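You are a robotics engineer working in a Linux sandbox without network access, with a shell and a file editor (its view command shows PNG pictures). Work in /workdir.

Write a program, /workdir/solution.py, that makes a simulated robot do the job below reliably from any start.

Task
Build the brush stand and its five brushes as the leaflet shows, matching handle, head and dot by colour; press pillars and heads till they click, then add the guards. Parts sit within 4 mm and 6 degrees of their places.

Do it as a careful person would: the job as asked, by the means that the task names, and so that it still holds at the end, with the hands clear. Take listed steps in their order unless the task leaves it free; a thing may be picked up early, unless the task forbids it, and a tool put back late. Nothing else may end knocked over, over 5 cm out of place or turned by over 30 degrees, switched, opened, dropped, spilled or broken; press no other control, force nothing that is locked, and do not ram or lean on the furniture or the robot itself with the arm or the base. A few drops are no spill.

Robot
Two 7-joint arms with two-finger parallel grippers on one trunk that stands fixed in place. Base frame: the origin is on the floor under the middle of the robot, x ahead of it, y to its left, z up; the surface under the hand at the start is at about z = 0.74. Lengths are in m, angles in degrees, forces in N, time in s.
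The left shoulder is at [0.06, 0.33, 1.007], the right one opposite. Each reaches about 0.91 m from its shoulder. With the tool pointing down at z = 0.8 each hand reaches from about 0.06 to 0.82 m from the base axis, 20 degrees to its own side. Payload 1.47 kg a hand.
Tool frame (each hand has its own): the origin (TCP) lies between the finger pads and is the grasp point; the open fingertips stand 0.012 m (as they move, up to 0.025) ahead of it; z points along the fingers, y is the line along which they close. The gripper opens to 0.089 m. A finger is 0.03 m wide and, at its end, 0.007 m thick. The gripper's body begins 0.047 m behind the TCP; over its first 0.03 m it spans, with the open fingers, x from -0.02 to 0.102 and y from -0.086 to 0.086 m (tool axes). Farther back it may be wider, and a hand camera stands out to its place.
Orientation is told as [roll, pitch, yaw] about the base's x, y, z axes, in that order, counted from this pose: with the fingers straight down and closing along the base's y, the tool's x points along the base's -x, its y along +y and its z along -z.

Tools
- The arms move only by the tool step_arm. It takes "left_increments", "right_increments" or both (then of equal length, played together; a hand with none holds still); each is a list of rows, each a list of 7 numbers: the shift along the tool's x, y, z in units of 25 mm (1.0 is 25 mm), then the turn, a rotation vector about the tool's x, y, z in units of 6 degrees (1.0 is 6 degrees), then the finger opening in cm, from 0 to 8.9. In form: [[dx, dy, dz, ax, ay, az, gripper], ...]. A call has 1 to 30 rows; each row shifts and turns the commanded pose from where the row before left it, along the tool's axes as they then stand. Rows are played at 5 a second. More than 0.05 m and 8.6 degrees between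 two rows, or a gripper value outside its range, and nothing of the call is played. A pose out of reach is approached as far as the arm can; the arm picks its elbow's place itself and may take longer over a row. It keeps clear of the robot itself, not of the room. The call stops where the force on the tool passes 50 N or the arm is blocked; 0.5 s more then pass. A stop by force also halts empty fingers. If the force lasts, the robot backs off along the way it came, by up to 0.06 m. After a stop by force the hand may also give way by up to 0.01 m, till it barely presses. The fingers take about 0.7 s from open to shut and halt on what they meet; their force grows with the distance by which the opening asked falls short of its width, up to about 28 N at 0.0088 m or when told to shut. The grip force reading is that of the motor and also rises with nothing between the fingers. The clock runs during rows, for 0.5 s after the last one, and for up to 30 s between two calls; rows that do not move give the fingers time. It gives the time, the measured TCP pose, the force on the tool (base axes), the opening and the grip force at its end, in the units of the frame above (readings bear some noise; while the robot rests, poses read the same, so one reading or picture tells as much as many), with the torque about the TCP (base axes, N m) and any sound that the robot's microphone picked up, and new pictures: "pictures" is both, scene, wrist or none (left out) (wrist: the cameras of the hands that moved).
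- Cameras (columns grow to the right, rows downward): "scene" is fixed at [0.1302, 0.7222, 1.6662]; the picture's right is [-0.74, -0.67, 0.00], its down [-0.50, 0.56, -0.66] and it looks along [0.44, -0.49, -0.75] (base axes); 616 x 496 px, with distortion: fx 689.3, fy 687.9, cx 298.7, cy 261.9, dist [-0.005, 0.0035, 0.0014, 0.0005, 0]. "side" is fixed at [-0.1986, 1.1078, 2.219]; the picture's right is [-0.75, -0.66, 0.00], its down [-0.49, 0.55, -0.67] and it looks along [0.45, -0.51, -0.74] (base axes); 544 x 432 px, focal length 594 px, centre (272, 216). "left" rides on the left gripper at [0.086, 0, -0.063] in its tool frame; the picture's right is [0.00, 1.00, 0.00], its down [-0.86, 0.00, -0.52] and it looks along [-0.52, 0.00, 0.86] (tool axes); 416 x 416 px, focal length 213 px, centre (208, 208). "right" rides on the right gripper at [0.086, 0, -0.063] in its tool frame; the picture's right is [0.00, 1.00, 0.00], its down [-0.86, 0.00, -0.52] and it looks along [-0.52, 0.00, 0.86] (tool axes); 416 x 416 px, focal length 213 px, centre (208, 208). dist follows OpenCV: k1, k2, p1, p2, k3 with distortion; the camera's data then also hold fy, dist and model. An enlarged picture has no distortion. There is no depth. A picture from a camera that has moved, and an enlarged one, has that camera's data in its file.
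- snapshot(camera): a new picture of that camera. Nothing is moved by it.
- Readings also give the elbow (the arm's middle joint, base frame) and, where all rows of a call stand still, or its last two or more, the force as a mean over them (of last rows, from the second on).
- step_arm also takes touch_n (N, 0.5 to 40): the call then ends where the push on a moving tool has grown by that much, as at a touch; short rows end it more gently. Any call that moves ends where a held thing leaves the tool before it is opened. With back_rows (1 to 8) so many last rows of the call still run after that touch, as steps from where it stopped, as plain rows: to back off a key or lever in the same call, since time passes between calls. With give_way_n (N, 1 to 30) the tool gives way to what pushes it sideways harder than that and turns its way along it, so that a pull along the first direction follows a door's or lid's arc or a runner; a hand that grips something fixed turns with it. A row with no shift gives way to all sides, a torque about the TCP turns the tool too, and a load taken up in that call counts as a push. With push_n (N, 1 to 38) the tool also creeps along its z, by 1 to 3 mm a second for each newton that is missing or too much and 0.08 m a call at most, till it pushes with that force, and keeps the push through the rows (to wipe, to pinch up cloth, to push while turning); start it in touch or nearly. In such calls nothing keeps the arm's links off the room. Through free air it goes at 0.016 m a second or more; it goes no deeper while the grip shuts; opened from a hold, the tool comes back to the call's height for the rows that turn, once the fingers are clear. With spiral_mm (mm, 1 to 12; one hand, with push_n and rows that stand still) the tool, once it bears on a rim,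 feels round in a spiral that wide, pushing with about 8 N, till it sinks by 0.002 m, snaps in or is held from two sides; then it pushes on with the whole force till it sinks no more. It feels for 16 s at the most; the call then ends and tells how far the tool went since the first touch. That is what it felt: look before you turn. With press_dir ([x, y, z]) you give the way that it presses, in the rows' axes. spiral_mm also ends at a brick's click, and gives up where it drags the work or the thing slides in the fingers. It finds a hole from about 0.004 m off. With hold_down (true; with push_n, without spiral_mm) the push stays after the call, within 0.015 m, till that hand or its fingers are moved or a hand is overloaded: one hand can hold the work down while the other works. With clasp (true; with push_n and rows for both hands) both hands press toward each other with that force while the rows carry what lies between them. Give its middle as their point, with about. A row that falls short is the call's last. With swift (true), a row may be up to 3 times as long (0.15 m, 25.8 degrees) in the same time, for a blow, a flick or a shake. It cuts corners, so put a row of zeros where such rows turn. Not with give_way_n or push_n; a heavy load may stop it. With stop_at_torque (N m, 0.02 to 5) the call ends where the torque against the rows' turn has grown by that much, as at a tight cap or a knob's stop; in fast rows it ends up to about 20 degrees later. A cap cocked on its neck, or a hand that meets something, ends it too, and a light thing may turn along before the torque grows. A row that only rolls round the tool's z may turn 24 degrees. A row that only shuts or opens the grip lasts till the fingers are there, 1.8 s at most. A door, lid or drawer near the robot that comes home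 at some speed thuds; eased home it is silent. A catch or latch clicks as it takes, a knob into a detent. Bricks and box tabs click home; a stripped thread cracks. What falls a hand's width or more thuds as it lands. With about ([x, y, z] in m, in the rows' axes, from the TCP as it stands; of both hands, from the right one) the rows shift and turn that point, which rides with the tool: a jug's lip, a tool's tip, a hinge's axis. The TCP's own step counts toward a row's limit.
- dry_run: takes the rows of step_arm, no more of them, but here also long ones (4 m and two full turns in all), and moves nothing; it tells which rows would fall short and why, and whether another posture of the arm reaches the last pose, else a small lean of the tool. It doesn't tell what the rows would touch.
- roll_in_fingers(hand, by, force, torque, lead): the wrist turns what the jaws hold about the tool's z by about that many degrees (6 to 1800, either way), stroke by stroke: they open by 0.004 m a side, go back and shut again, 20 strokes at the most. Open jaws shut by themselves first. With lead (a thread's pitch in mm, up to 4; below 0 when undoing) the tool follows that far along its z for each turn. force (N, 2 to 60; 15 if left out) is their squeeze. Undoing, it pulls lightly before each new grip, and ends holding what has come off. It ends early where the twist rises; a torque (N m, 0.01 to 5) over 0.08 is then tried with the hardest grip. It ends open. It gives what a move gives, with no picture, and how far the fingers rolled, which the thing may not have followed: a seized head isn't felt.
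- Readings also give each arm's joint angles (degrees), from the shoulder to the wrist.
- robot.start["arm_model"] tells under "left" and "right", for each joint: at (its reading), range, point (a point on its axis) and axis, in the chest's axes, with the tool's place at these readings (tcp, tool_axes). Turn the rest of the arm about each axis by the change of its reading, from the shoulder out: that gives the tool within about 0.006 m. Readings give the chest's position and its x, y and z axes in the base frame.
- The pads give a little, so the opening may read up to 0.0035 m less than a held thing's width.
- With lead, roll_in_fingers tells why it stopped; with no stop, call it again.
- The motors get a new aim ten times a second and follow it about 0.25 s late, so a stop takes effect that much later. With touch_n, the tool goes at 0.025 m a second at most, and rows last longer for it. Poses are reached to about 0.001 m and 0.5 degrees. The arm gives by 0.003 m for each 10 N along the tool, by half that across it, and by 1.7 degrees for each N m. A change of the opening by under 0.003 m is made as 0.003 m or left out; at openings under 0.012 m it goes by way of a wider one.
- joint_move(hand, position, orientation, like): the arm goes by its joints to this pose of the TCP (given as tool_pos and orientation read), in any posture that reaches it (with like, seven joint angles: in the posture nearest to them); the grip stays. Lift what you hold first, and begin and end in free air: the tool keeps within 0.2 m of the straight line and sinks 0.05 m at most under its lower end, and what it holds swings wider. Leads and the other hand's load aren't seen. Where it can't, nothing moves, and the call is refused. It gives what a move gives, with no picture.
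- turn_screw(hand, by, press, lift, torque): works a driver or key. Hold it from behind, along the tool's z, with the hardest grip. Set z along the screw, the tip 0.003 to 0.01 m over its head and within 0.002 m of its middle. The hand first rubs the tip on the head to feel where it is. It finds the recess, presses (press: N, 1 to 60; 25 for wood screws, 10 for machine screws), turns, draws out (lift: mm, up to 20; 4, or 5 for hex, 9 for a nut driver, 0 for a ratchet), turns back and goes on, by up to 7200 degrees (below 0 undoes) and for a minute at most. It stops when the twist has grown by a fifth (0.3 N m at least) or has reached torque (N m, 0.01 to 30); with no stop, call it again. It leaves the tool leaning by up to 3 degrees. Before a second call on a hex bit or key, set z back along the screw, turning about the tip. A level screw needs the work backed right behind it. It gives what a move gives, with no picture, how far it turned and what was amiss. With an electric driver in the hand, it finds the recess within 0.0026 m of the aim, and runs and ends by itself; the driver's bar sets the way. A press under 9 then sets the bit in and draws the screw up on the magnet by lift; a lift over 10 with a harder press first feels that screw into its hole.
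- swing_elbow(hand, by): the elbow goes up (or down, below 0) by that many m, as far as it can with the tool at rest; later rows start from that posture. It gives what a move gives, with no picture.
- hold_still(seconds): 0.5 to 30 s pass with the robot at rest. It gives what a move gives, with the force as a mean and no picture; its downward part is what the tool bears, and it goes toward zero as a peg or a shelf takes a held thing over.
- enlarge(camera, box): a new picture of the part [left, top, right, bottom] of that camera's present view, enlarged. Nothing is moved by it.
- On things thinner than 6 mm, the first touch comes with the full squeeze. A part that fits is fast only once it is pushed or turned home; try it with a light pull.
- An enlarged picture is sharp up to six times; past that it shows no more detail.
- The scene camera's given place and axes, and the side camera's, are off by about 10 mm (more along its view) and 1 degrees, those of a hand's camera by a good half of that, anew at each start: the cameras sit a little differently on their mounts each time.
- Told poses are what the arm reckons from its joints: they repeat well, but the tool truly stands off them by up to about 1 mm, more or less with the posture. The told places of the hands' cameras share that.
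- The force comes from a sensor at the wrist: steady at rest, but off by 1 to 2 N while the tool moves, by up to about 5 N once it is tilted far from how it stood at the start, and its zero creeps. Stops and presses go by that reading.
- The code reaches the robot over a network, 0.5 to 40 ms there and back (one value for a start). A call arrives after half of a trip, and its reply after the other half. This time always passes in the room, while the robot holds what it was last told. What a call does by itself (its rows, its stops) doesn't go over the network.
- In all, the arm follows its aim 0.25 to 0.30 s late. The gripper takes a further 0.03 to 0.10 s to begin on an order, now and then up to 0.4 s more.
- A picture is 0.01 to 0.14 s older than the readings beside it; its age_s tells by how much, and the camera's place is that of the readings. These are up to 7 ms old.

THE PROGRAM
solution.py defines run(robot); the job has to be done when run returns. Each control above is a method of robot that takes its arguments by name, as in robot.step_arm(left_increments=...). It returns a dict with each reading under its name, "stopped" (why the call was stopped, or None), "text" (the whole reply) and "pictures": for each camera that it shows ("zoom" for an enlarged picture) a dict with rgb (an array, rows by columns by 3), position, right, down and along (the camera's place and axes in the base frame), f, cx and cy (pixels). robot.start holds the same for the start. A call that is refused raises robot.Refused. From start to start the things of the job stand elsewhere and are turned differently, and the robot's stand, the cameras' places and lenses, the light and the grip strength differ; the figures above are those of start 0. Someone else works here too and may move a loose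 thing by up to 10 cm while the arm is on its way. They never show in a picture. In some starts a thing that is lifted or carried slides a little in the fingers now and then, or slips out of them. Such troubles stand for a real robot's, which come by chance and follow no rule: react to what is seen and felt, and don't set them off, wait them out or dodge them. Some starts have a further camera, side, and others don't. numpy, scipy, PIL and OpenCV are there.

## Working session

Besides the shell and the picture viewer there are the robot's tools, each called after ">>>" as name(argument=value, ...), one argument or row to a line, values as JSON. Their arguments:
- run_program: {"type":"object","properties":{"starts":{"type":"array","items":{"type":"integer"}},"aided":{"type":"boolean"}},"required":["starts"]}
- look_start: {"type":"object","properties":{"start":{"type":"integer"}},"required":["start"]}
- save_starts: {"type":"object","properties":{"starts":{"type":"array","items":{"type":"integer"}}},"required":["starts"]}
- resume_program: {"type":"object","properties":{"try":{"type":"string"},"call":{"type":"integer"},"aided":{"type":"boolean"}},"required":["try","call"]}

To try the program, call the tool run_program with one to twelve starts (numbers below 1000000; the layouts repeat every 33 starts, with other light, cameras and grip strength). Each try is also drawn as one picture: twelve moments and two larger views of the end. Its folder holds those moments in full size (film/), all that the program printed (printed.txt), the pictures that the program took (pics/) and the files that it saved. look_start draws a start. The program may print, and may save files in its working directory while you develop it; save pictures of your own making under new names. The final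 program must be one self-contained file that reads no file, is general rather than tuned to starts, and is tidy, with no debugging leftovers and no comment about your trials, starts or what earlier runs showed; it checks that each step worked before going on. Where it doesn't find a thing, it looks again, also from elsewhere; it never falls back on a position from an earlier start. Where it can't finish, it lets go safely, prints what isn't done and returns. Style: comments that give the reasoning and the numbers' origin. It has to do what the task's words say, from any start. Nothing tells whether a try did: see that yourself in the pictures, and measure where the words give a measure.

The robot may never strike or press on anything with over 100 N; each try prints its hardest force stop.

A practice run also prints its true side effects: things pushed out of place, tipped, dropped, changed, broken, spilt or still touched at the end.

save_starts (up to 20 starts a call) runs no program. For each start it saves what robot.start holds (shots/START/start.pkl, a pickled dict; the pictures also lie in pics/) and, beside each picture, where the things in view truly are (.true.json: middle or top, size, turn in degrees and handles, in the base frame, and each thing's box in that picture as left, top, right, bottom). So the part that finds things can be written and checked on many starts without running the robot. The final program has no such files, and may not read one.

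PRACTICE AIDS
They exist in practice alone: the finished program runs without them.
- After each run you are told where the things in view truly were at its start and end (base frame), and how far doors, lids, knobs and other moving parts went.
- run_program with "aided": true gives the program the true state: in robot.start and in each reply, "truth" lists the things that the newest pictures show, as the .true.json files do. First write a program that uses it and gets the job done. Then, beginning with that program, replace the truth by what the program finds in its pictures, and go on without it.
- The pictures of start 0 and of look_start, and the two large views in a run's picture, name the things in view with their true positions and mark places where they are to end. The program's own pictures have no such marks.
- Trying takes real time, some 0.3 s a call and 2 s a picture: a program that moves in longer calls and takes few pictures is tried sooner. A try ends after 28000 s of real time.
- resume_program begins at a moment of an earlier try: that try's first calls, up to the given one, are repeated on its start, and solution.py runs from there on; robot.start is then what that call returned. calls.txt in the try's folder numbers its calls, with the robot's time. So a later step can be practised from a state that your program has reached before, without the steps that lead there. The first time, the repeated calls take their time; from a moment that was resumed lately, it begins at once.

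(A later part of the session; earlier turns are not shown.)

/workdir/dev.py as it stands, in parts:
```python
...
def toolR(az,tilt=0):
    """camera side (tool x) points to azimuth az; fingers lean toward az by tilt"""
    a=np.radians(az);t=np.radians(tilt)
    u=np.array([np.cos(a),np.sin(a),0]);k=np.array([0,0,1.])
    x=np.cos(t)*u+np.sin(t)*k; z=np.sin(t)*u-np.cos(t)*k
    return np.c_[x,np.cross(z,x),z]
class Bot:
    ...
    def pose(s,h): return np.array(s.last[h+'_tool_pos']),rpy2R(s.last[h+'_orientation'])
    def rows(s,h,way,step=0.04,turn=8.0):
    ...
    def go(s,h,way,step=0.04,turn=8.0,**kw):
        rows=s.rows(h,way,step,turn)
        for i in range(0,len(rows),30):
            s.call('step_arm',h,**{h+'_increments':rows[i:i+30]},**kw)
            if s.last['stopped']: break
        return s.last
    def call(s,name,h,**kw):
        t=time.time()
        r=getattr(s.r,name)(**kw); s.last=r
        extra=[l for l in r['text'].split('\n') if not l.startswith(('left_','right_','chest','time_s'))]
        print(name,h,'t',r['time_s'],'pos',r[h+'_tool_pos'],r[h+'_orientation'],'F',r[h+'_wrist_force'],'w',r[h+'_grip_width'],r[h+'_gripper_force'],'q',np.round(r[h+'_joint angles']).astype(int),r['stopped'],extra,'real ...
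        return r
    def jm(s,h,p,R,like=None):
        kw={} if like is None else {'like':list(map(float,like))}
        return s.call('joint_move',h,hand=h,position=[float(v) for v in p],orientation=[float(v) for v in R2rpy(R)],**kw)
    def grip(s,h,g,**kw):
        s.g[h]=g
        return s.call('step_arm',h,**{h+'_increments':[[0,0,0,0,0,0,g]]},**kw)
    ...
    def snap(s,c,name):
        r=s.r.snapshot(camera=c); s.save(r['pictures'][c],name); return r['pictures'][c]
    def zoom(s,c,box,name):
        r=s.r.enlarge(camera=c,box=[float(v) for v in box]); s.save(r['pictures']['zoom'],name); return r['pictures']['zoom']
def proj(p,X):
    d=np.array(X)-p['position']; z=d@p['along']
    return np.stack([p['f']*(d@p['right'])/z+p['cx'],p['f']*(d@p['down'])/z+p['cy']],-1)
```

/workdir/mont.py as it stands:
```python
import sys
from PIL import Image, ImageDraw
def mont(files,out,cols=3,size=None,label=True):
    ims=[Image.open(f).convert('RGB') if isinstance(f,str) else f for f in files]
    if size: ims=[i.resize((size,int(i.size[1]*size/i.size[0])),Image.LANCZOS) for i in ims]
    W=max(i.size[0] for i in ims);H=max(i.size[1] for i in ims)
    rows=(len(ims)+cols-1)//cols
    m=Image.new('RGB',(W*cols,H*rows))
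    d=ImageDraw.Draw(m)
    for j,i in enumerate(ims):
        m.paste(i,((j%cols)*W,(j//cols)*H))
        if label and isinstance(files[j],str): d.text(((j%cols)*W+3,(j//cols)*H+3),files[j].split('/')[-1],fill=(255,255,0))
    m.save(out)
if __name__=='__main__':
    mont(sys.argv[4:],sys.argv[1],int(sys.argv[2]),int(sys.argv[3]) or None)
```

View /workdir/tmp/a.png

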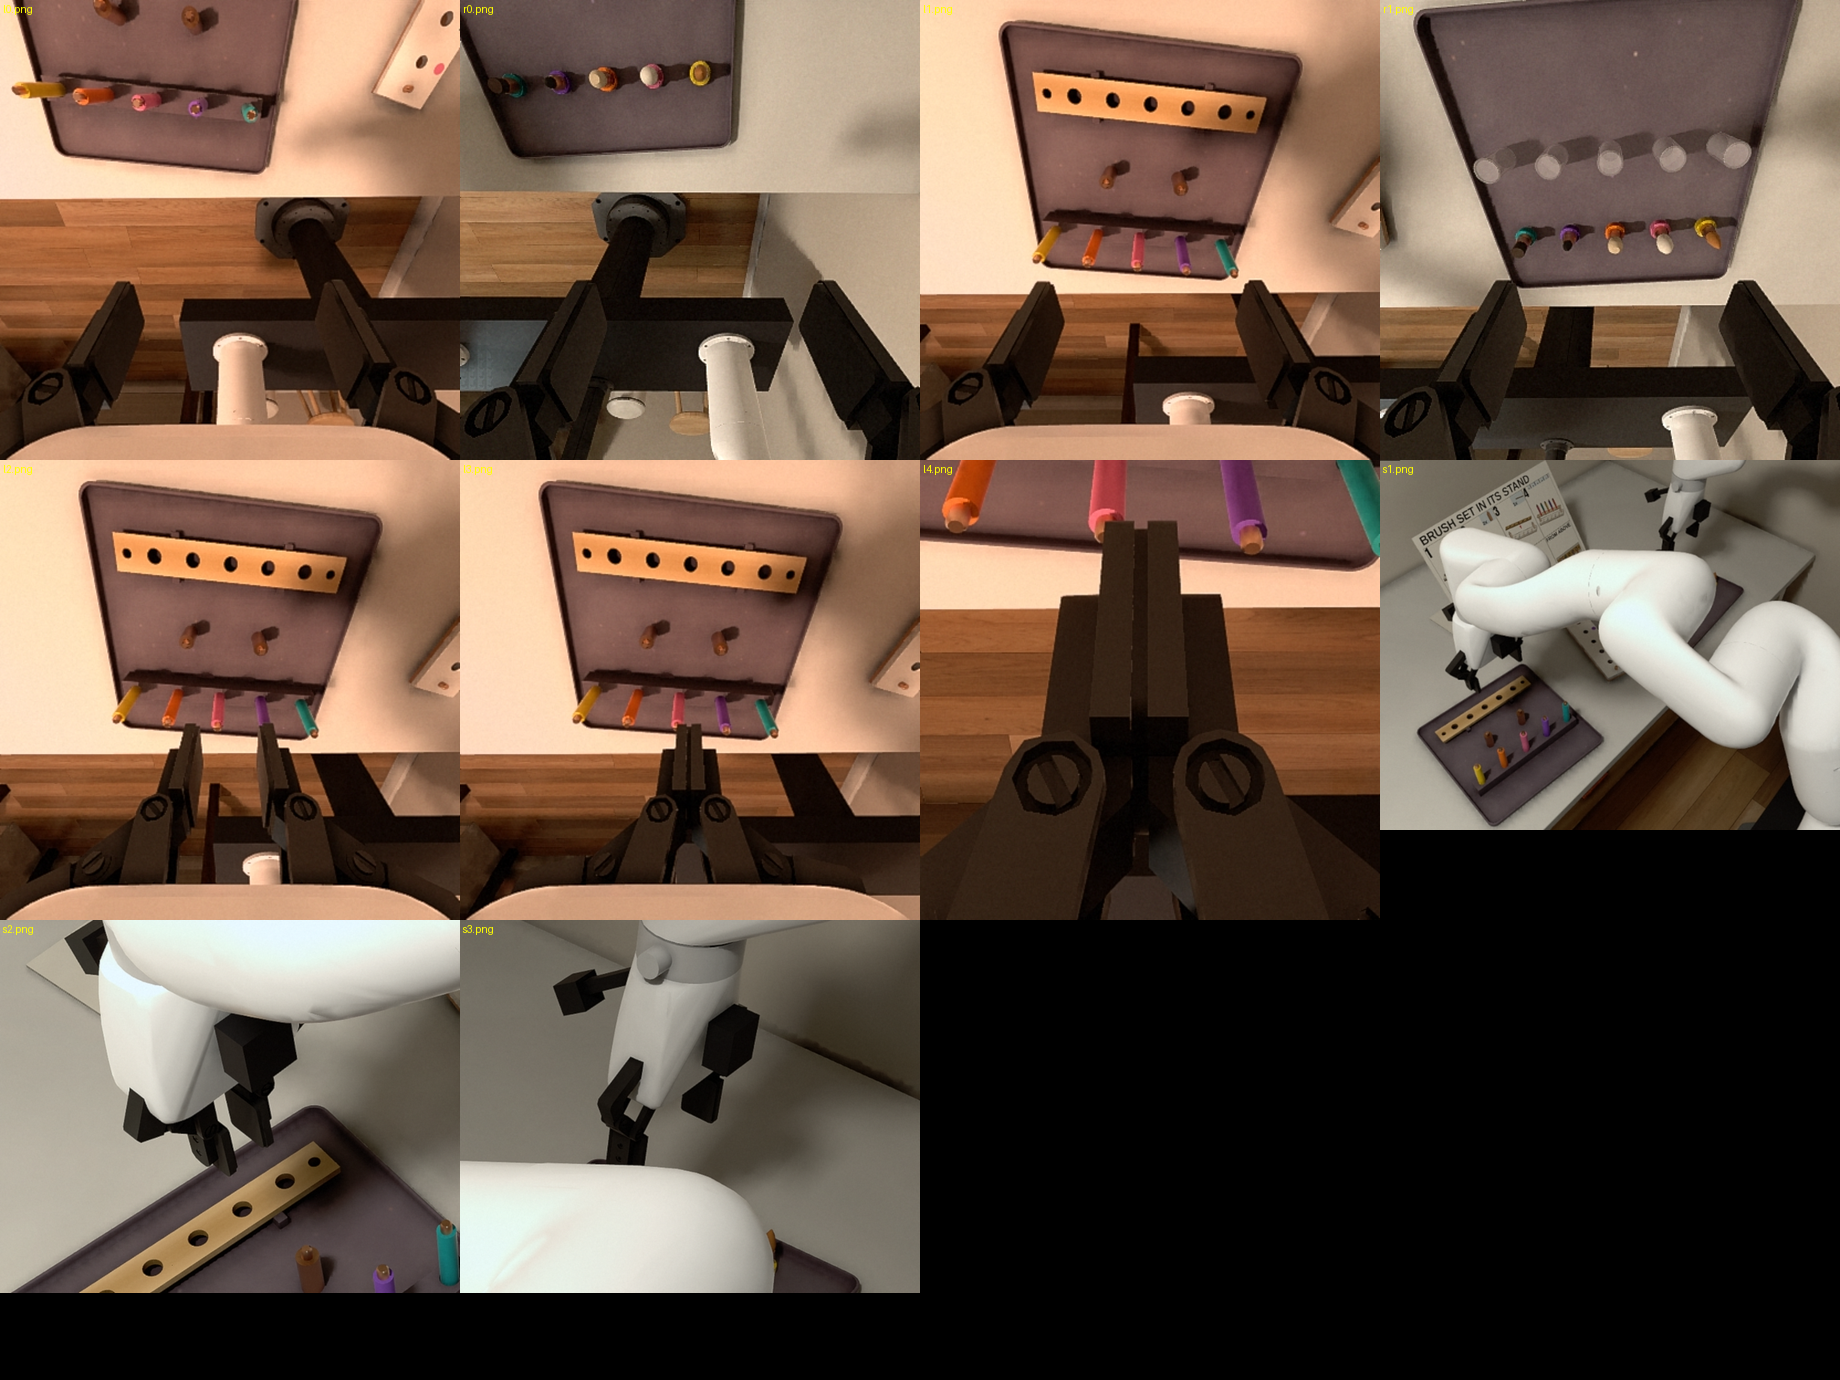

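```bash
cd /workdir; python3 -c "
import cv2,numpy as np
H=cv2.getPerspectiveTransform(np.float32([(88,77),(219,23),(534,397),(394,464)]),np.float32([(113,30),(113,-30),(-113,-30),(-113,30)]))
P=np.float32([[(169,69),(446,406),(202,109),(251,168),(301,229),(353,292),(406,357),(252,87),(301,146),(352,206),(404,268),(458,333)]])
print(cv2.perspectiveTransform(P,H).round(1))
im=cv2.imread('runs/004_start0/z_base.png')
S=np.array([[6,0,120*6],[0,-6,36*6],[0,0,1.]])
a=cv2.warpPerspective(im,S@H,(1440,432),flags=cv2.INTER_CUBIC)
H=cv2.getPerspectiveTransform(np.float32([(35,372),(515,60),(564,108),(84,426)]),np.float32([(-111,16),(111,16),(111,-16),(-111,-16)]))
im=cv2.imread('runs/004_start0/z_plate.png')
b=cv2.warpPerspective(im,S@H,(1440,432),flags=cv2.INTER_CUBIC)
cv2.imwrite('tmp/a.png',np.vstack([a,b]))
"
```

```text
[[[ 1.005e+02  2.000e-01]
  [-1.002e+02 -3.000e-01]
  [ 7.460e+01  1.000e-01]
  [ 3.740e+01 -1.000e-01]
  [ 4.000e-01 -2.000e-01]
  [-3.660e+01 -4.000e-01]
  [-7.330e+01 -4.000e-01]
  [ 7.510e+01 -2.290e+01]
  [ 3.760e+01 -2.280e+01]
  [ 6.000e-01 -2.310e+01]
  [-3.620e+01 -2.310e+01]
  [-7.340e+01 -2.300e+01]]]
```

View /workdir/tmp/a.png

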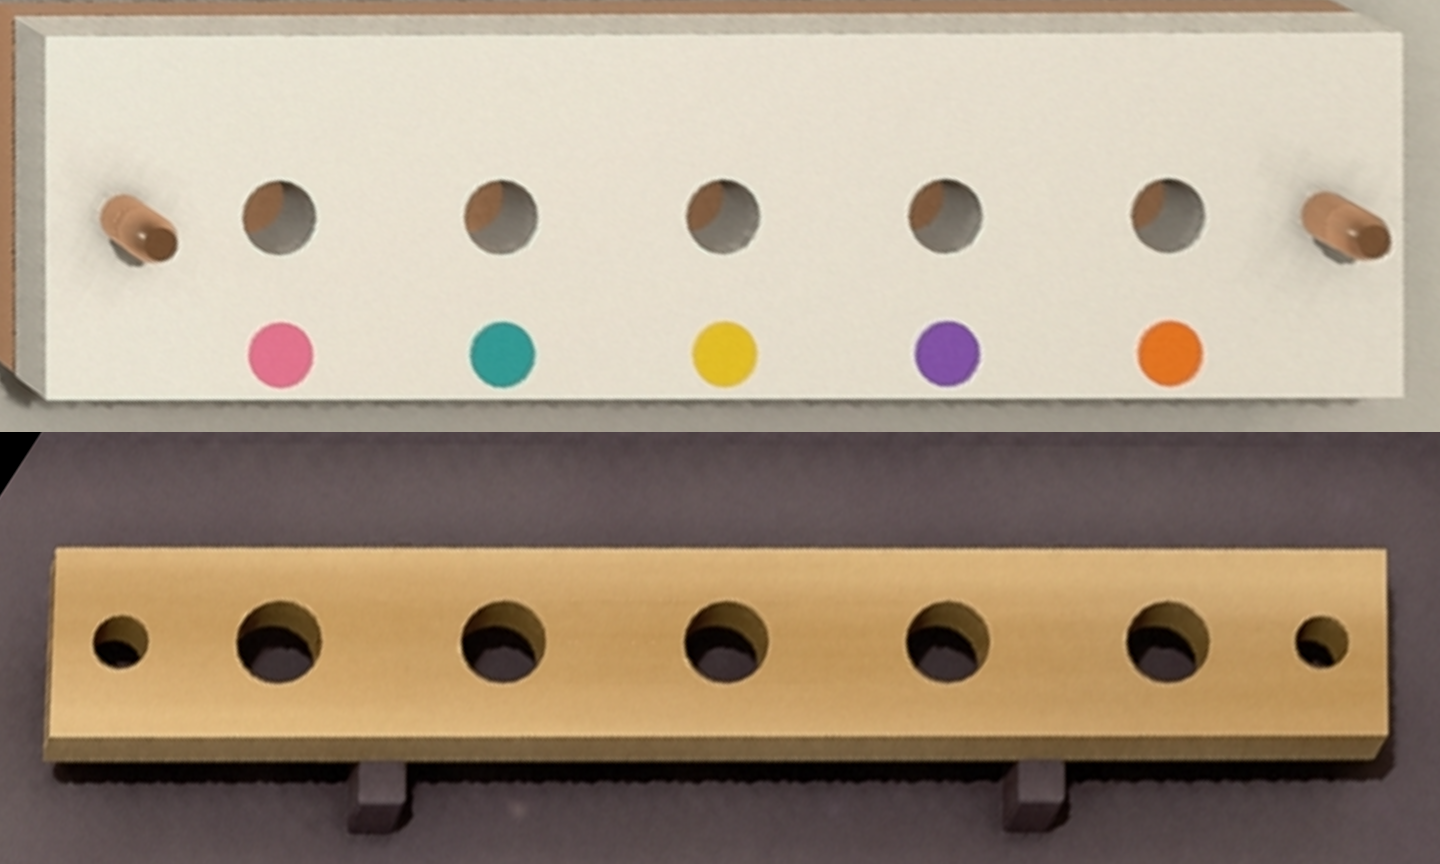

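```bash
cd /workdir; cat >> dev.py <<'EOF'
def things(r,name): return [t for t in r['truth'] if name in t['name']]
def zoom_at(b,c,X,half,name):
    p,R=b.pose(c)
    cam={'position':p+R@np.array([.086,0,-.063]),'right':R@np.array([0,1,0.]),'down':R@np.array([-.855,0,-.519]),'along':R@np.array([-.519,0,.855]),'f':213.3,'cx':208,'cy':208}
    u=proj(cam,X); h=max(35,half*213.3/((np.array(X)-cam['position'])@cam['along']))
    h=min(h,207);u=np.clip(u,h,416-h)
    return b.zoom(c,[u[0]-h,u[1]-h,u[0]+h,u[1]+h],name)
def scene_at(b,X,name,half=52):
    u=proj(b.r.start['pictures']['scene'],X)
    u=np.clip(u,[half,half*.8],[616-half,496-half*.8])
    return b.zoom('scene',[u[0]-half,u[1]-half*.8,u[0]+half,u[1]+half*.8],name)
EOF
cat > solution.py <<'EOF'
import sys,os
sys.path.insert(0,'/workdir')
from dev import *
def run(robot):
    b=Bot(robot);S=robot.start
    B=things(S,'base')[0]; c=np.array(B['centre'][:2]); a=np.radians(B['yaw']); u=np.array([np.cos(a),np.sin(a)])
    b.jm('right',[0.35,-0.55,1.05],toolR(0),like=[0,0,0,100,0,75,0])
    b.jm('left',[0.5,0.3,1.0],toolR(0),like=[0,0,0,100,0,75,0])
    h='left'
    for d in ([.001,0,0],[.001,0,0],[0,0,0],[0,.0005,0],[0,.0005,0],[0,0,0],[-.002,-.001,0],[0,0,0]):
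        b.call('step_arm',h,left_increments=[[d[0]/.025,d[1]/.025,0,0,0,0,8.8]])
    for i,P in enumerate(things(S,'pillar')):
        x,y=P['centre'][:2]; R=toolR(0)
        b.go(h,[([x,y,0.9],R,4.0),([x,y,0.83],R,None)])
        zoom_at(b,h,[x,y,0.766],0.04,f'p{i}_hover')
        b.go(h,[([x,y,0.785],R,None)],step=0.02)
        zoom_at(b,h,[x,y,0.766],0.04,f'p{i}_at')
        b.grip(h,0)
        zoom_at(b,h,[x,y,0.766],0.04,f'p{i}_grip')
        t=c+u*0.1*(1 if i else -1)
        b.go(h,[([x,y,0.9],R,None),([*t,0.9],R,None),([*t,0.815],R,None)])
        b.go(h,[([*t,0.815],R,None)])
        zoom_at(b,h,[*t,0.775],0.04,f'p{i}_over')
        b.go(h,[([*t,0.78],R,None)],step=0.003,touch_n=3)
        zoom_at(b,h,[*t,0.775],0.04,f'p{i}_touch')
        b.call('step_arm',h,left_increments=[[0,0,0,0,0,0,0]]*5,push_n=10)
        b.call('step_arm',h,left_increments=[[0,0,0,0,0,0,0]]*5,push_n=20)
        b.call('step_arm',h,left_increments=[[0,0,0,0,0,0,0]]*5,push_n=30)
        zoom_at(b,h,[*t,0.775],0.04,f'p{i}_press')
        b.grip(h,4)
        b.go(h,[([*t,0.83],R,None)])
        zoom_at(b,h,[*t,0.775],0.04,f'p{i}_done')
        b.go(h,[([*t,0.9],R,None)])
        print(things(robot.snapshot(camera='scene'),'stand'))
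EOF
```

```text
(no output)
```

>>> run_program(
  starts=[2],
  aided=true,
)

```text
start 2: the program ran to its end; ended at 55 s after 50 calls; force stops 0; side effects: none; picture: runs/006_start2/film.png
truly, at the start (base frame, m): brush stand base middle [0.537, 0.024, 0.752], turned -107.0 degrees; holder plate middle [0.761, 0.33, 0.756], turned -95.0 degrees; pink brush handle middle [0.614, 0.342, 0.788], turned -95.0 degrees; clear brush guard middle [0.65, -0.19, 0.764], turned -85.0 degrees; teal brush handle middle [0.605, 0.239, 0.788], turned -95.0 degrees; clear brush guard middle [0.655, -0.242, 0.764], turned -85.0 degrees; yellow brush handle middle [0.623, 0.446, 0.788], turned -95.0 degrees; clear brush guard middle [0.659, -0.294, 0.764], turned -85.0 degrees; purple brush handle middle [0.609, 0.291, 0.788], turned -95.0 degrees; clear brush guard middle [0.663, -0.346, 0.764], turned -85.0 degrees; orange brush handle middle [0.618, 0.394, 0.788], turned -95.0 degrees; clear brush guard middle [0.667, -0.397, 0.764], turned -85.0 degrees; stand pillar middle [0.689, 0.376, 0.766], turned -95.0 degrees; stand pillar middle [0.682, 0.296, 0.766], turned -95.0 degrees; pink blending brush head middle [0.573, -0.353, 0.767], turned -85.0 degrees; teal flat top brush head middle [0.561, -0.197, 0.762], turned -85.0 degrees
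truly, at the end (base frame, m): brush stand base middle [0.537, 0.023, 0.752], turned -107.0 degrees; holder plate middle [0.761, 0.329, 0.756], turned -95.0 degrees; pink brush handle middle [0.614, 0.342, 0.788], turned -95.0 degrees; clear brush guard middle [0.65, -0.19, 0.764], turned -85.0 degrees; teal brush handle middle [0.605, 0.239, 0.788], turned -95.0 degrees; clear brush guard middle [0.655, -0.242, 0.764], turned -85.0 degrees; yellow brush handle middle [0.623, 0.446, 0.788], turned -95.0 degrees; clear brush guard middle [0.659, -0.294, 0.764], turned -85.0 degrees; purple brush handle middle [0.609, 0.291, 0.788], turned -95.0 degrees; clear brush guard middle [0.663, -0.346, 0.764], turned -85.0 degrees; orange brush handle middle [0.618, 0.394, 0.788], turned -95.0 degrees; clear brush guard middle [0.667, -0.397, 0.764], turned -85.0 degrees; stand pillar middle [0.566, 0.119, 0.779], turned -98.0 degrees; stand pillar middle [0.508, -0.072, 0.779], turned -97.0 degrees; pink blending brush head middle [0.573, -0.353, 0.767], turned -85.0 degrees; teal flat top brush head middle [0.561, -0.197, 0.762], turned -85.0 degrees
 the tool's z of: [250.0, -160.0]"] real 4.1
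step_arm left t 43.7 pos [0.5079, -0.0712, 0.8144] [0.2, -0.2, 179.8] F [0.0, -0.2, 0.0] w 0.0159 28.2 q [34 35  9 94 -7 51 46] None ["left joints allow a turn about the tool's z of: [250.0, -160.0]"] real 0.7
step_arm left t 45.7 pos [0.5073, -0.072, 0.801] [-0.2, 0.4, -179.8] F [0.5, 0.0, 0.1] w 0.0159 28.2 q [35 36  9 95 -7 49 47] stopped in row 7 (left hand): the force on the tool changed by as much as was asked; the commanded pose now lies on the row's line, as far along as the tool got ["left joints allow a turn about the tool's z of: [250.0, -160.0]", "stopped in row 7 (left hand): the force on the tool changed by as much as was asked; the commanded pose now lies on the row's line, as far along as the tool got"] real 2.1
step_arm left t 47.5 pos [0.5081, -0.0722, 0.7984] [-0.1, 0.4, -179.8] F [-2.9, 2.6, 10.8] w 0.0159 28.2 q [35 37  9 95 -7 49 47] None ["left joints allow a turn about the tool's z of: [250.0, -160.0]"] real 2.7
step_arm left t 49.0 pos [0.5081, -0.0721, 0.7975] [-0.1, 0.5, -179.8] F [-7.0, 7.4, 19.7] w 0.0159 27.9 q [35 37  9 95 -8 49 47] None ["left joints allow a turn about the tool's z of: [250.0, -160.0]", 'heard: snap'] real 2.4
step_arm left t 50.6 pos [0.5106, -0.0719, 0.7882] [0.0, 0.6, 179.9] F [-5.7, 8.3, 23.5] w 0.0159 28.3 q [35 38  8 94 -8 48 46] None ["left joints allow a turn about the tool's z of: [250.0, -160.0]"] real 2.4
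step_arm left t 52.4 pos [0.5113, -0.0722, 0.7878] [0.0, 0.6, 179.9] F [0.3, -0.3, 0.0] w 0.0397 0.0 q [35 38  8 94 -8 48 47] None ["left joints allow a turn about the tool's z of: [250.0, -160.0]"] real 1.9
step_arm left t 53.4 pos [0.5044, -0.0708, 0.8159] [0.1, -0.4, -180.0] F [0.0, -0.2, 0.3] w 0.0397 0.0 q [34 35  9 95 -6 51 46] None ["left joints allow a turn about the tool's z of: [250.0, -160.0]"] real 0.9
step_arm left t 54.8 pos [0.5075, -0.0716, 0.9001] [-0.2, 0.0, -180.0] F [0.2, 0.0, -0.3] w 0.0397 0.0 q [34 29 10 89 -6 62 45] None ["left joints allow a turn about the tool's z of: [240.0, -140.0]"] real 0.8
[{'name': 'brush stand base', 'centre': [0.537, 0.023, 0.752], 'size': [0.226, 0.06, 0.025], 'yaw': -107.0, 'tilt': 0, 'foot_top_z': [0.74, 0.765]}, {'name': 'stand pillar', 'centre': [0.566, 0.119, 0.779], 'size': [0.016, 0.016, 0.045], 'yaw': -98.0, 'tilt': 0, 'foot_top_z': [0.756, 0.801]}, {'name': 'stand pillar', 'centre': [0.508, -0.072, 0.779], 'size': [0.016, 0.016, 0.045], 'yaw': -97.0, 'tilt': 0, 'foot_top_z': [0.756, 0.801]}]
```

```bash
cd /workdir; sed -i "s/extra=\[l for l in r\['text'\].split('\\\\n') if not l.startswith(('left_','right_','chest','time_s'))\]/extra=[l for l in r['text'].split('\\\\n') if not l.startswith(('left_','right_','chest','time_s','left joints','right joints','stopped'))]/" dev.py; grep extra= dev.py; cd runs/006_start2; sed 's/\["left joints[^"]*"//; s/step_arm left//' printed.txt | cut -c1-200; python3 ../../mont.py ../../tmp/a.png 4 0 p0_{hover,at,grip,over,touch,press,done}.png p1_{over,touch,press,done}.png
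```

```text
        extra=[l for l in r['text'].split('\n') if not l.startswith(('left_','right_','chest','time_s','left joints','right joints','stopped'))]
joint_move right t 3.2 pos [0.3498, -0.55, 1.0502] [-0.1, 0.2, 180.0] F [-0.3, 0.1, 0.0] w 0.0888 0.0 q [-12 -24 -21 125  -9  78 -29] None [] real 2.3
joint_move left t 7.2 pos [0.5002, 0.3003, 1.0003] [-0.1, 0.0, -180.0] F [0.3, -0.1, 0.2] w 0.0888 0.0 q [  5  -7  -1 119   0  68   4] None [] real 2.8
 t 8.0 pos [0.501, 0.2998, 1.0003] [-0.1, 0.0, 179.9] F [0.0, 0.2, 0.2] w 0.0888 0.1 q [  5  -6  -1 118   0  68   4] None ] real 0.7
 t 8.8 pos [0.502, 0.2993, 1.0005] [-0.1, 0.0, 179.9] F [0.3, -0.1, -0.1] w 0.0888 0.0 q [  5  -6  -1 118   0  68   4] None ] real 0.5
 t 9.6 pos [0.5019, 0.2993, 1.0004] [-0.1, 0.0, 179.9] F [0.2, 0.0, -0.4] w 0.0888 0.1 q [  5  -6  -1 118   0  68   4] None ] real 0.5
 t 10.4 pos [0.5019, 0.2993, 1.0004] [-0.1, 0.0, 179.9] F [0.1, 0.0, -0.2] w 0.0888 0.0 q [  5  -6  -1 118   0  68   4] None ] real 0.5
 t 11.2 pos [0.5019, 0.2993, 1.0004] [-0.1, 0.0, 179.9] F [0.0, -0.1, 0.0] w 0.0888 0.1 q [  5  -6  -1 118   0  68   4] None ] real 0.6
 t 11.9 pos [0.5019, 0.2993, 1.0004] [-0.1, 0.0, 179.9] F [-0.1, 0.1, 0.1] w 0.0888 0.1 q [  5  -6  -1 118   0  68   4] None ] real 0.5
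 t 12.8 pos [0.4999, 0.3004, 1.0002] [-0.1, 0.1, 179.9] F [-0.1, -0.1, -0.1] w 0.0888 0.1 q [  5  -7  -1 119   0  68   4] None ] real 0.6
 t 13.5 pos [0.5, 0.3002, 1.0002] [-0.1, 0.0, 179.9] F [0.2, -0.3, -0.2] w 0.0888 0.1 q [  5  -7  -1 119   0  68   4] None ] real 0.7
 t 15.7 pos [0.6896, 0.3762, 0.8298] [0.1, -0.1, -179.7] F [0.3, -0.2, 0.1] w 0.0405 0.1 q [-4 40 -1 84  1 57 -4] None ] real 1.4
 t 17.1 pos [0.6884, 0.3757, 0.7846] [0.1, -0.2, 179.8] F [0.0, 0.1, 0.1] w 0.0405 0.0 q [-4 43 -1 85  1 52 -5] None ] real 0.8
 t 18.4 pos [0.6884, 0.3756, 0.7847] [0.1, -0.2, 179.8] F [0.0, -0.1, 0.3] w 0.0159 28.0 q [-4 43 -1 85  1 52 -5] None ] real 1.3
 t 22.0 pos [0.567, 0.1203, 0.8143] [-0.1, 0.3, -179.8] F [0.1, 0.2, -0.2] w 0.0159 27.7 q [ 18  26   6 109  -4  45  25] None ] real 3.7
 t 22.8 pos [0.5664, 0.1198, 0.8154] [0.3, 0.1, 179.7] F [0.2, 0.1, 0.1] w 0.0159 27.5 q [ 17  26   6 109  -3  45  24] None ] real 0.8
 t 24.8 pos [0.5652, 0.1193, 0.8027] [-0.2, 0.2, -179.8] F [0.1, 0.0, -0.2] w 0.0159 27.6 q [ 18  27   5 110  -4  43  26] stopped in row 6 (left hand): the force on the tool changed by as much as was 
 t 26.5 pos [0.566, 0.1191, 0.7975] [-0.2, 0.1, -179.8] F [-5.5, 2.3, 11.0] w 0.0159 28.1 q [ 18  28   5 109  -4  43  26] None ] real 2.0
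 t 28.1 pos [0.566, 0.1195, 0.7957] [-0.2, 0.3, -179.8] F [-9.6, 4.4, 18.6] w 0.0159 28.5 q [ 18  28   5 110  -4  42  26] None , 'heard: snap'] real 1.9
 t 29.7 pos [0.5684, 0.1196, 0.7892] [-0.1, 0.6, -179.7] F [-10.1, 6.2, 27.6] w 0.0157 27.6 q [ 18  29   5 110  -4  41  26] None ] real 2.3
 t 31.2 pos [0.5691, 0.1191, 0.7887] [-0.1, 0.6, -179.7] F [0.2, -0.1, 0.1] w 0.0397 0.0 q [ 18  29   5 110  -4  41  26] None ] real 1.5
 t 32.2 pos [0.5632, 0.1198, 0.8142] [0.0, -0.5, 179.8] F [-0.1, 0.1, -0.1] w 0.0397 0.1 q [ 17  26   6 109  -3  46  25] None ] real 0.8
 t 33.6 pos [0.5668, 0.1193, 0.901] [0.1, -0.2, 179.8] F [0.3, 0.0, -0.1] w 0.0397 0.1 q [ 17  19   6 104  -2  58  24] None ] real 0.8
[{'name': 'brush stand base', 'centre': [0.537, 0.024, 0.752], 'size': [0.226, 0.06, 0.025], 'yaw': -107.0, 'tilt': 0, 'foot_top_z': [0.74, 0.765]}, {'name': 'stand pillar', 'centre': [0.566, 0.119, 0
 t 35.9 pos [0.6816, 0.2966, 0.8301] [-0.1, 0.3, -179.7] F [0.1, -0.4, 0.6] w 0.0397 0.0 q [ 3 37  1 87 -1 55  4] None ] real 1.3
 t 37.4 pos [0.6814, 0.2967, 0.7853] [0.1, -0.3, 179.8] F [-0.3, 0.5, -0.2] w 0.0397 0.1 q [ 2 42  1 88 -1 51  3] None ] real 0.9
 t 38.7 pos [0.682, 0.2959, 0.7854] [0.2, -0.3, 179.7] F [0.3, -0.1, 0.0] w 0.0159 28.0 q [ 2 42  1 88  0 51  3] None ] real 1.2
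 t 42.9 pos [0.5087, -0.0716, 0.8138] [-0.3, 0.0, -179.8] F [0.2, -0.3, -0.2] w 0.0159 27.7 q [34 36  9 94 -7 52 46] None ] real 4.1
 t 43.7 pos [0.5079, -0.0712, 0.8144] [0.2, -0.2, 179.8] F [0.0, -0.2, 0.0] w 0.0159 28.2 q [34 35  9 94 -7 51 46] None ] real 0.7
 t 45.7 pos [0.5073, -0.072, 0.801] [-0.2, 0.4, -179.8] F [0.5, 0.0, 0.1] w 0.0159 28.2 q [35 36  9 95 -7 49 47] stopped in row 7 (left hand): the force on the tool changed by as much as was asked; th
 t 47.5 pos [0.5081, -0.0722, 0.7984] [-0.1, 0.4, -179.8] F [-2.9, 2.6, 10.8] w 0.0159 28.2 q [35 37  9 95 -7 49 47] None ] real 2.7
 t 49.0 pos [0.5081, -0.0721, 0.7975] [-0.1, 0.5, -179.8] F [-7.0, 7.4, 19.7] w 0.0159 27.9 q [35 37  9 95 -8 49 47] None , 'heard: snap'] real 2.4
 t 50.6 pos [0.5106, -0.0719, 0.7882] [0.0, 0.6, 179.9] F [-5.7, 8.3, 23.5] w 0.0159 28.3 q [35 38  8 94 -8 48 46] None ] real 2.4
 t 52.4 pos [0.5113, -0.0722, 0.7878] [0.0, 0.6, 179.9] F [0.3, -0.3, 0.0] w 0.0397 0.0 q [35 38  8 94 -8 48 47] None ] real 1.9
 t 53.4 pos [0.5044, -0.0708, 0.8159] [0.1, -0.4, -180.0] F [0.0, -0.2, 0.3] w 0.0397 0.0 q [34 35  9 95 -6 51 46] None ] real 0.9
 t 54.8 pos [0.5075, -0.0716, 0.9001] [-0.2, 0.0, -180.0] F [0.2, 0.0, -0.3] w 0.0397 0.0 q [34 29 10 89 -6 62 45] None ] real 0.8
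[{'name': 'brush stand base', 'centre': [0.537, 0.023, 0.752], 'size': [0.226, 0.06, 0.025], 'yaw': -107.0, 'tilt': 0, 'foot_top_z': [0.74, 0.765]}, {'name': 'stand pillar', 'centre': [0.566, 0.119, 0
```

View /workdir/tmp/a.png

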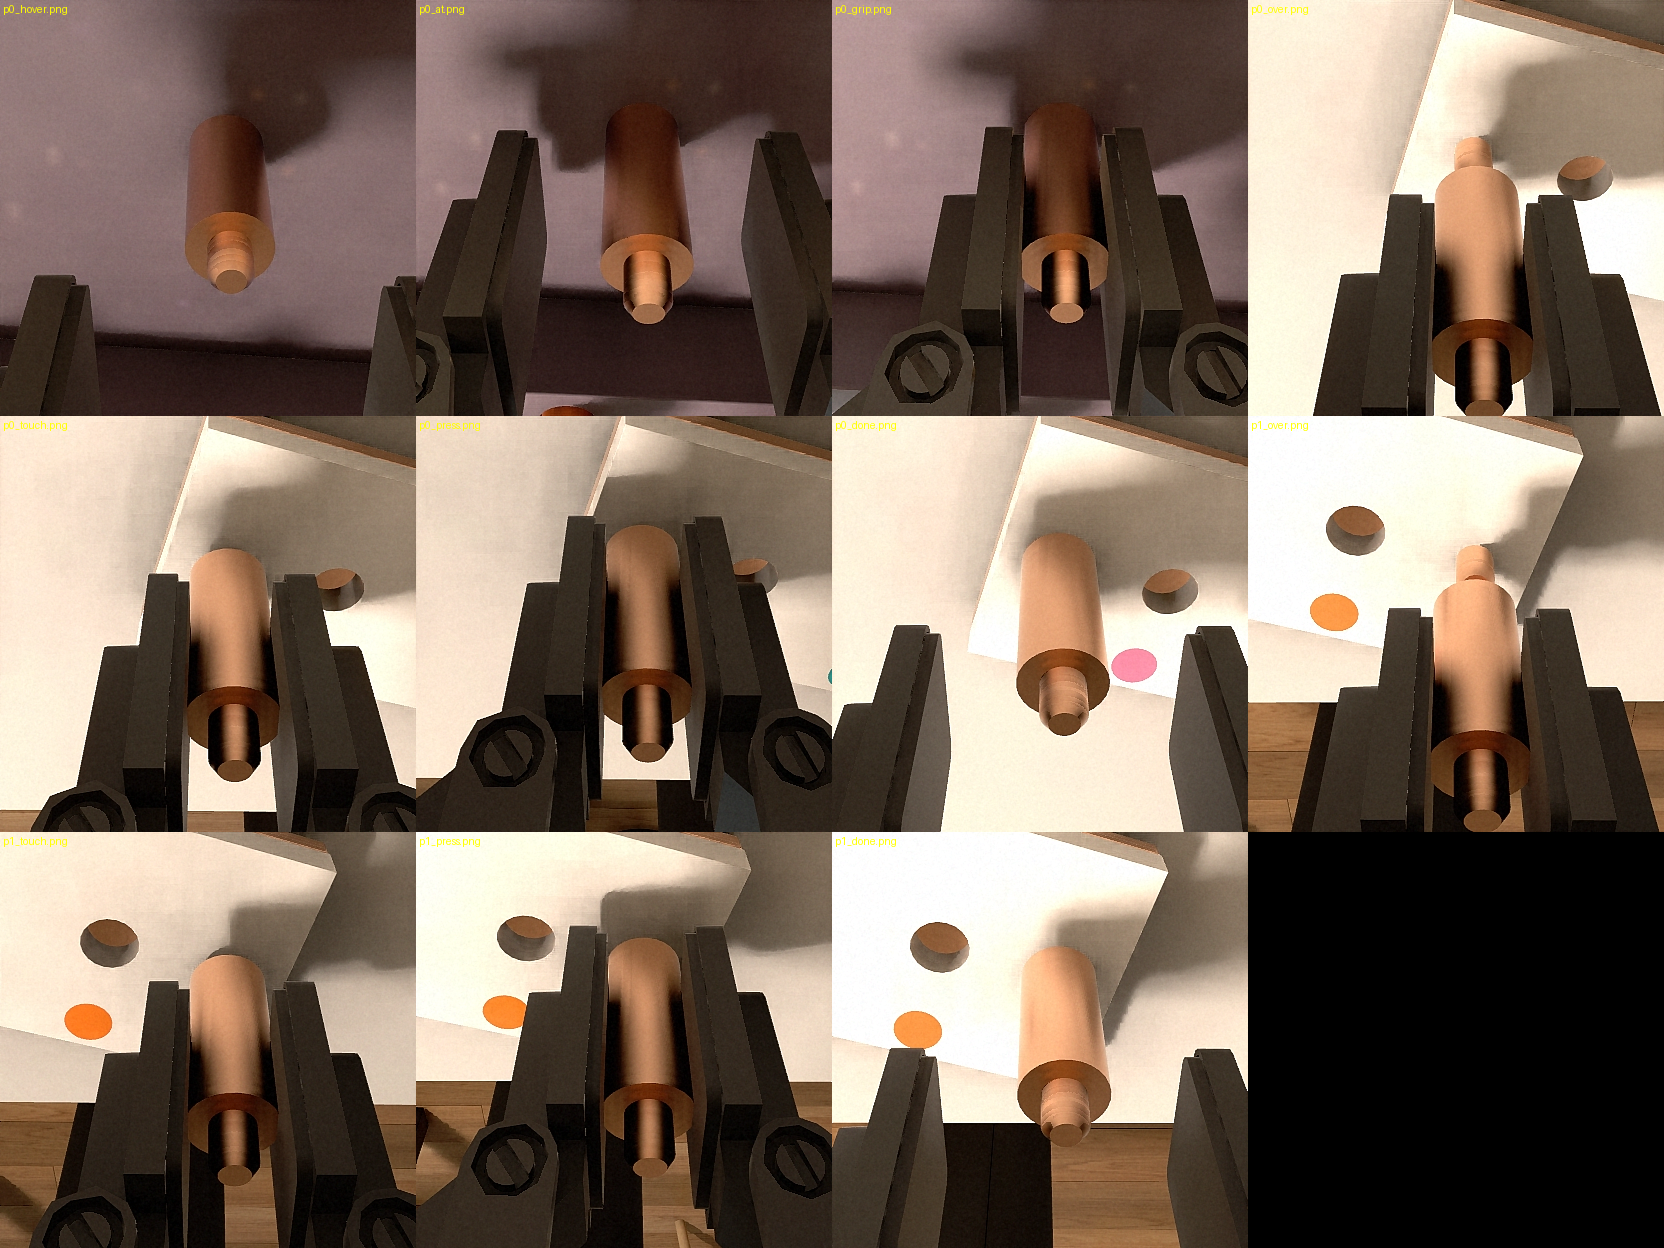

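```bash
cd /workdir; cat > solution.py <<'EOF'
import sys,os
sys.path.insert(0,'/workdir')
from dev import *
def run(robot):
    b=Bot(robot);S=robot.start
    c=np.array([.537,.0235]); a=np.radians(-107); u=np.array([np.cos(a),np.sin(a)])
    h='left'
    P=things(S,'plate')[0]; x,y=P['centre'][:2]; R=toolR(P['yaw']+90+90-180+0) 
    R=toolR(P['yaw']+180)
    print(robot.dry_run(left_increments=b.rows(h,[([x,y,0.9],R,4.5)]))['text'])
    b.go(h,[([x,y,0.9],R,4.5),([x,y,0.83],R,None)])
    b.snap(h,'pl_hover')
    b.go(h,[([x,y,0.772],R,None)],step=0.02)
    b.snap(h,'pl_at')
    b.grip(h,0)
    b.snap(h,'pl_grip')
    R2=toolR(-107+180)
    b.go(h,[([x,y,0.9],R,None),([*c,0.9],R2,None),([*c,0.825],R2,None)])
    b.snap(h,'pl_over')
    scene_at(b,[*c,0.79],'pl_over_s')
    b.go(h,[([*c,0.80],R2,None)],step=0.002,touch_n=3)
    b.snap(h,'pl_touch')
    b.call('step_arm',h,left_increments=[[0,0,0,0,0,0,0]]*5,push_n=6)
    b.call('step_arm',h,left_increments=[[0,0,0,0,0,0,0]]*2)
    b.snap(h,'pl_press')
    b.grip(h,4.5)
    b.call('step_arm',h,left_increments=[[0,0,0,0,0,0,4.5]]*2)
    b.go(h,[([*c,0.88],R2,None)])
    b.snap(h,'pl_done')
    print(things(robot.snapshot(camera='scene'),'plate'))
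    for i,col in enumerate(['pink','teal','yellow','purple','orange']):
        x,y=things(S,col+' brush handle')[0]['centre'][:2]; R=toolR(0)
        t=c+u*0.037*(i-2)
        b.go(h,[([*b.pose(h)[0][:2],0.9],None,3.2),([x,y,0.9],R,None),([x,y,0.87],R,None)])
        zoom_at(b,h,[x,y,0.81],0.04,f'h{i}_hover')
        b.go(h,[([x,y,0.828],R,None)],step=0.02)
        b.grip(h,0)
        zoom_at(b,h,[x,y,0.8],0.05,f'h{i}_grip')
        b.go(h,[([x,y,0.87],R,None)],step=0.01)
        b.go(h,[([x,y,0.94],R,None),([*t,0.94],R,None),([*t,0.89],R,None)])
        zoom_at(b,h,[*t,0.83],0.05,f'h{i}_over')
        if i==0: scene_at(b,[*t,0.82],'h_over_s')
        b.go(h,[([*t,0.82],R,None)],step=0.004,touch_n=4)
        if b.pose(h)[0][2]>0.834:
            b.call('step_arm',h,left_increments=[[0,0,0,0,0,0,0]]*5,push_n=8,spiral_mm=3)
        b.call('step_arm',h,left_increments=[[0,0,0,0,0,0,0]]*2)
        b.grip(h,3.2)
        b.go(h,[([*t,0.88],R,None)])
        zoom_at(b,h,[*t,0.81],0.05,f'h{i}_done')
    b.go(h,[([*t,0.95],R,None),([0.45,0.4,1.0],R,None)])
    print(things(robot.snapshot(camera='scene'),'handle'))
    h='right'
    t0=np.array(things(S,'teal flat')[0]['centre'][:2]); d=(np.array(things(S,'pink blend')[0]['centre'][:2])-t0)/3
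    for i in range(5):
        t=t0+i*d
        b.go(h,[([*t,0.9],toolR(0),4),([*t,0.82],toolR(0),None)])
        zoom_at(b,h,[*t,0.765],0.03,f'e{i}_hover')
    t=things(S,'guard')[2]['centre'][:2]
    b.go(h,[([*t,0.82],toolR(0),None)])
    zoom_at(b,h,[*t,0.765],0.03,f'g_hover')
EOF
```

```text
(no output)
```

>>> resume_program(
  try="runs/006_start2",
  call=50,
  aided=true,
)

```text
start 2: the program ran to its end; ended at 182 s after 100 calls; force stops 0; side effects: none; picture: runs/007_start2/film.png
truly, at the start (base frame, m): brush stand base middle [0.537, 0.024, 0.752], turned -107.0 degrees; holder plate middle [0.761, 0.33, 0.756], turned -95.0 degrees; pink brush handle middle [0.614, 0.342, 0.788], turned -95.0 degrees; clear brush guard middle [0.65, -0.19, 0.764], turned -85.0 degrees; teal brush handle middle [0.605, 0.239, 0.788], turned -95.0 degrees; clear brush guard middle [0.655, -0.242, 0.764], turned -85.0 degrees; yellow brush handle middle [0.623, 0.446, 0.788], turned -95.0 degrees; clear brush guard middle [0.659, -0.294, 0.764], turned -85.0 degrees; purple brush handle middle [0.609, 0.291, 0.788], turned -95.0 degrees; clear brush guard middle [0.663, -0.346, 0.764], turned -85.0 degrees; orange brush handle middle [0.618, 0.394, 0.788], turned -95.0 degrees; clear brush guard middle [0.667, -0.397, 0.764], turned -85.0 degrees; stand pillar middle [0.689, 0.376, 0.766], turned -95.0 degrees; stand pillar middle [0.682, 0.296, 0.766], turned -95.0 degrees; pink blending brush head middle [0.573, -0.353, 0.767], turned -85.0 degrees; teal flat top brush head middle [0.561, -0.197, 0.762], turned -85.0 degrees
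truly, at the end (base frame, m): brush stand base middle [0.537, 0.023, 0.752], turned -107.0 degrees; holder plate middle [0.537, 0.023, 0.795], turned -107.0 degrees; pink brush handle middle [0.558, 0.094, 0.792], turned -96.0 degrees; clear brush guard middle [0.65, -0.19, 0.764], turned -85.0 degrees; teal brush handle middle [0.547, 0.059, 0.792], turned -95.0 degrees; clear brush guard middle [0.655, -0.242, 0.764], turned -85.0 degrees; yellow brush handle middle [0.537, 0.024, 0.792], turned -95.0 degrees; clear brush guard middle [0.659, -0.294, 0.764], turned -85.0 degrees; purple brush handle middle [0.526, -0.013, 0.792], turned -95.0 degrees; clear brush guard middle [0.663, -0.346, 0.764], turned -85.0 degrees; orange brush handle middle [0.515, -0.048, 0.792], turned -95.0 degrees; clear brush guard middle [0.667, -0.397, 0.764], turned -85.0 degrees; stand pillar middle [0.566, 0.119, 0.779], turned -98.0 degrees; stand pillar middle [0.508, -0.072, 0.779], turned -97.0 degrees; pink blending brush head middle [0.573, -0.353, 0.767], turned -85.0 degrees; teal flat top brush head middle [0.561, -0.197, 0.762], turned -85.0 degrees
0.0] F [-0.1, -0.1, 0.8] w 0.0127 27.8 q [30 32 12 96 -8 52 45] stopped in row 17 (left hand): the force on the tool changed by as much as was asked; the commanded pose now lies on the row's line, as far along as the tool got [] real 5.5
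step_arm left t 163.3 pos [0.5159, -0.0479, 0.8323] [-0.1, 0.1, 180.0] F [0.0, 0.0, 0.4] w 0.0127 27.8 q [30 32 12 96 -8 52 45] None [] real 2.0
step_arm left t 164.5 pos [0.5159, -0.0479, 0.8323] [-0.1, 0.1, 180.0] F [0.0, -0.2, 0.3] w 0.0316 0.0 q [30 32 12 96 -8 52 45] None [] real 1.9
step_arm left t 165.6 pos [0.5152, -0.0471, 0.8799] [-0.1, 0.1, -180.0] F [0.1, 0.2, 0.1] w 0.0316 0.1 q [29 28 12 94 -7 58 44] None [] real 1.5
step_arm left t 169.2 pos [0.4507, 0.4012, 0.9984] [0.6, 0.0, -180.0] F [-0.1, 0.0, 0.3] w 0.0316 0.0 q [  2 -15 -11 127  -2  68  -8] None [] real 3.0
[{'name': 'pink brush handle', 'centre': [0.558, 0.094, 0.792], 'size': [0.013, 0.013, 0.088], 'yaw': -96.0, 'tilt': 0, 'foot_top_z': [0.748, 0.836]}, {'name': 'teal brush handle', 'centre': [0.547, 0.059, 0.792], 'size': [0.013, 0.013, 0.088], 'yaw': -95.0, 'tilt': 0, 'foot_top_z': [0.748, 0.836]}, {'name': 'yellow brush handle', 'centre': [0.537, 0.024, 0.792], 'size': [0.013, 0.013, 0.088], 'yaw': -95.0, 'tilt': 0, 'foot_top_z': [0.748, 0.836]}, {'name': 'purple brush handle', 'centre': [0.526, -0.013, 0.792], 'size': [0.013, 0.013, 0.088], 'yaw': -95.0, 'tilt': 0, 'foot_top_z': [0.748, 0.836]}, {'name': 'orange brush handle', 'centre': [0.515, -0.048, 0.792], 'size': [0.013, 0.013, 0.088], 'yaw': -95.0, 'tilt': 0, 'foot_top_z': [0.748, 0.836]}]
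step_arm right t 172.6 pos [0.5609, -0.1969, 0.8195] [0.0, -0.2, -179.9] F [-0.1, 0.1, 0.2] w 0.0405 0.1 q [  9  21   6 116  -3  43  17] None [] real 2.4
step_arm right t 174.5 pos [0.5657, -0.2491, 0.8203] [0.0, 0.2, -180.0] F [-0.3, 0.1, 0.0] w 0.0405 0.2 q [  5  19   4 118  -2  42  10] None [] real 1.2
step_arm right t 176.5 pos [0.5685, -0.3012, 0.8202] [-0.1, -0.1, 180.0] F [-0.4, -0.1, 0.1] w 0.0405 0.2 q [  1  19   2 118  -1  43   4] None [] real 1.2
step_arm right t 178.4 pos [0.5733, -0.3528, 0.8193] [-0.1, -0.1, 180.0] F [-0.5, 0.0, 0.4] w 0.0405 0.0 q [ -3  20   0 117   0  43  -3] None [] real 1.3
step_arm right t 180.3 pos [0.5771, -0.4054, 0.8204] [0.0, 0.0, 180.0] F [-0.1, -0.2, -0.2] w 0.0405 0.0 q [ -7  21  -2 116   1  44  -9] None [] real 1.3
step_arm right t 181.9 pos [0.6586, -0.2945, 0.8191] [0.1, 0.0, 179.9] F [-0.6, -0.4, -0.1] w 0.0405 0.1 q [ 3 34  1 95 -1 51  4] None [] real 1.0
```

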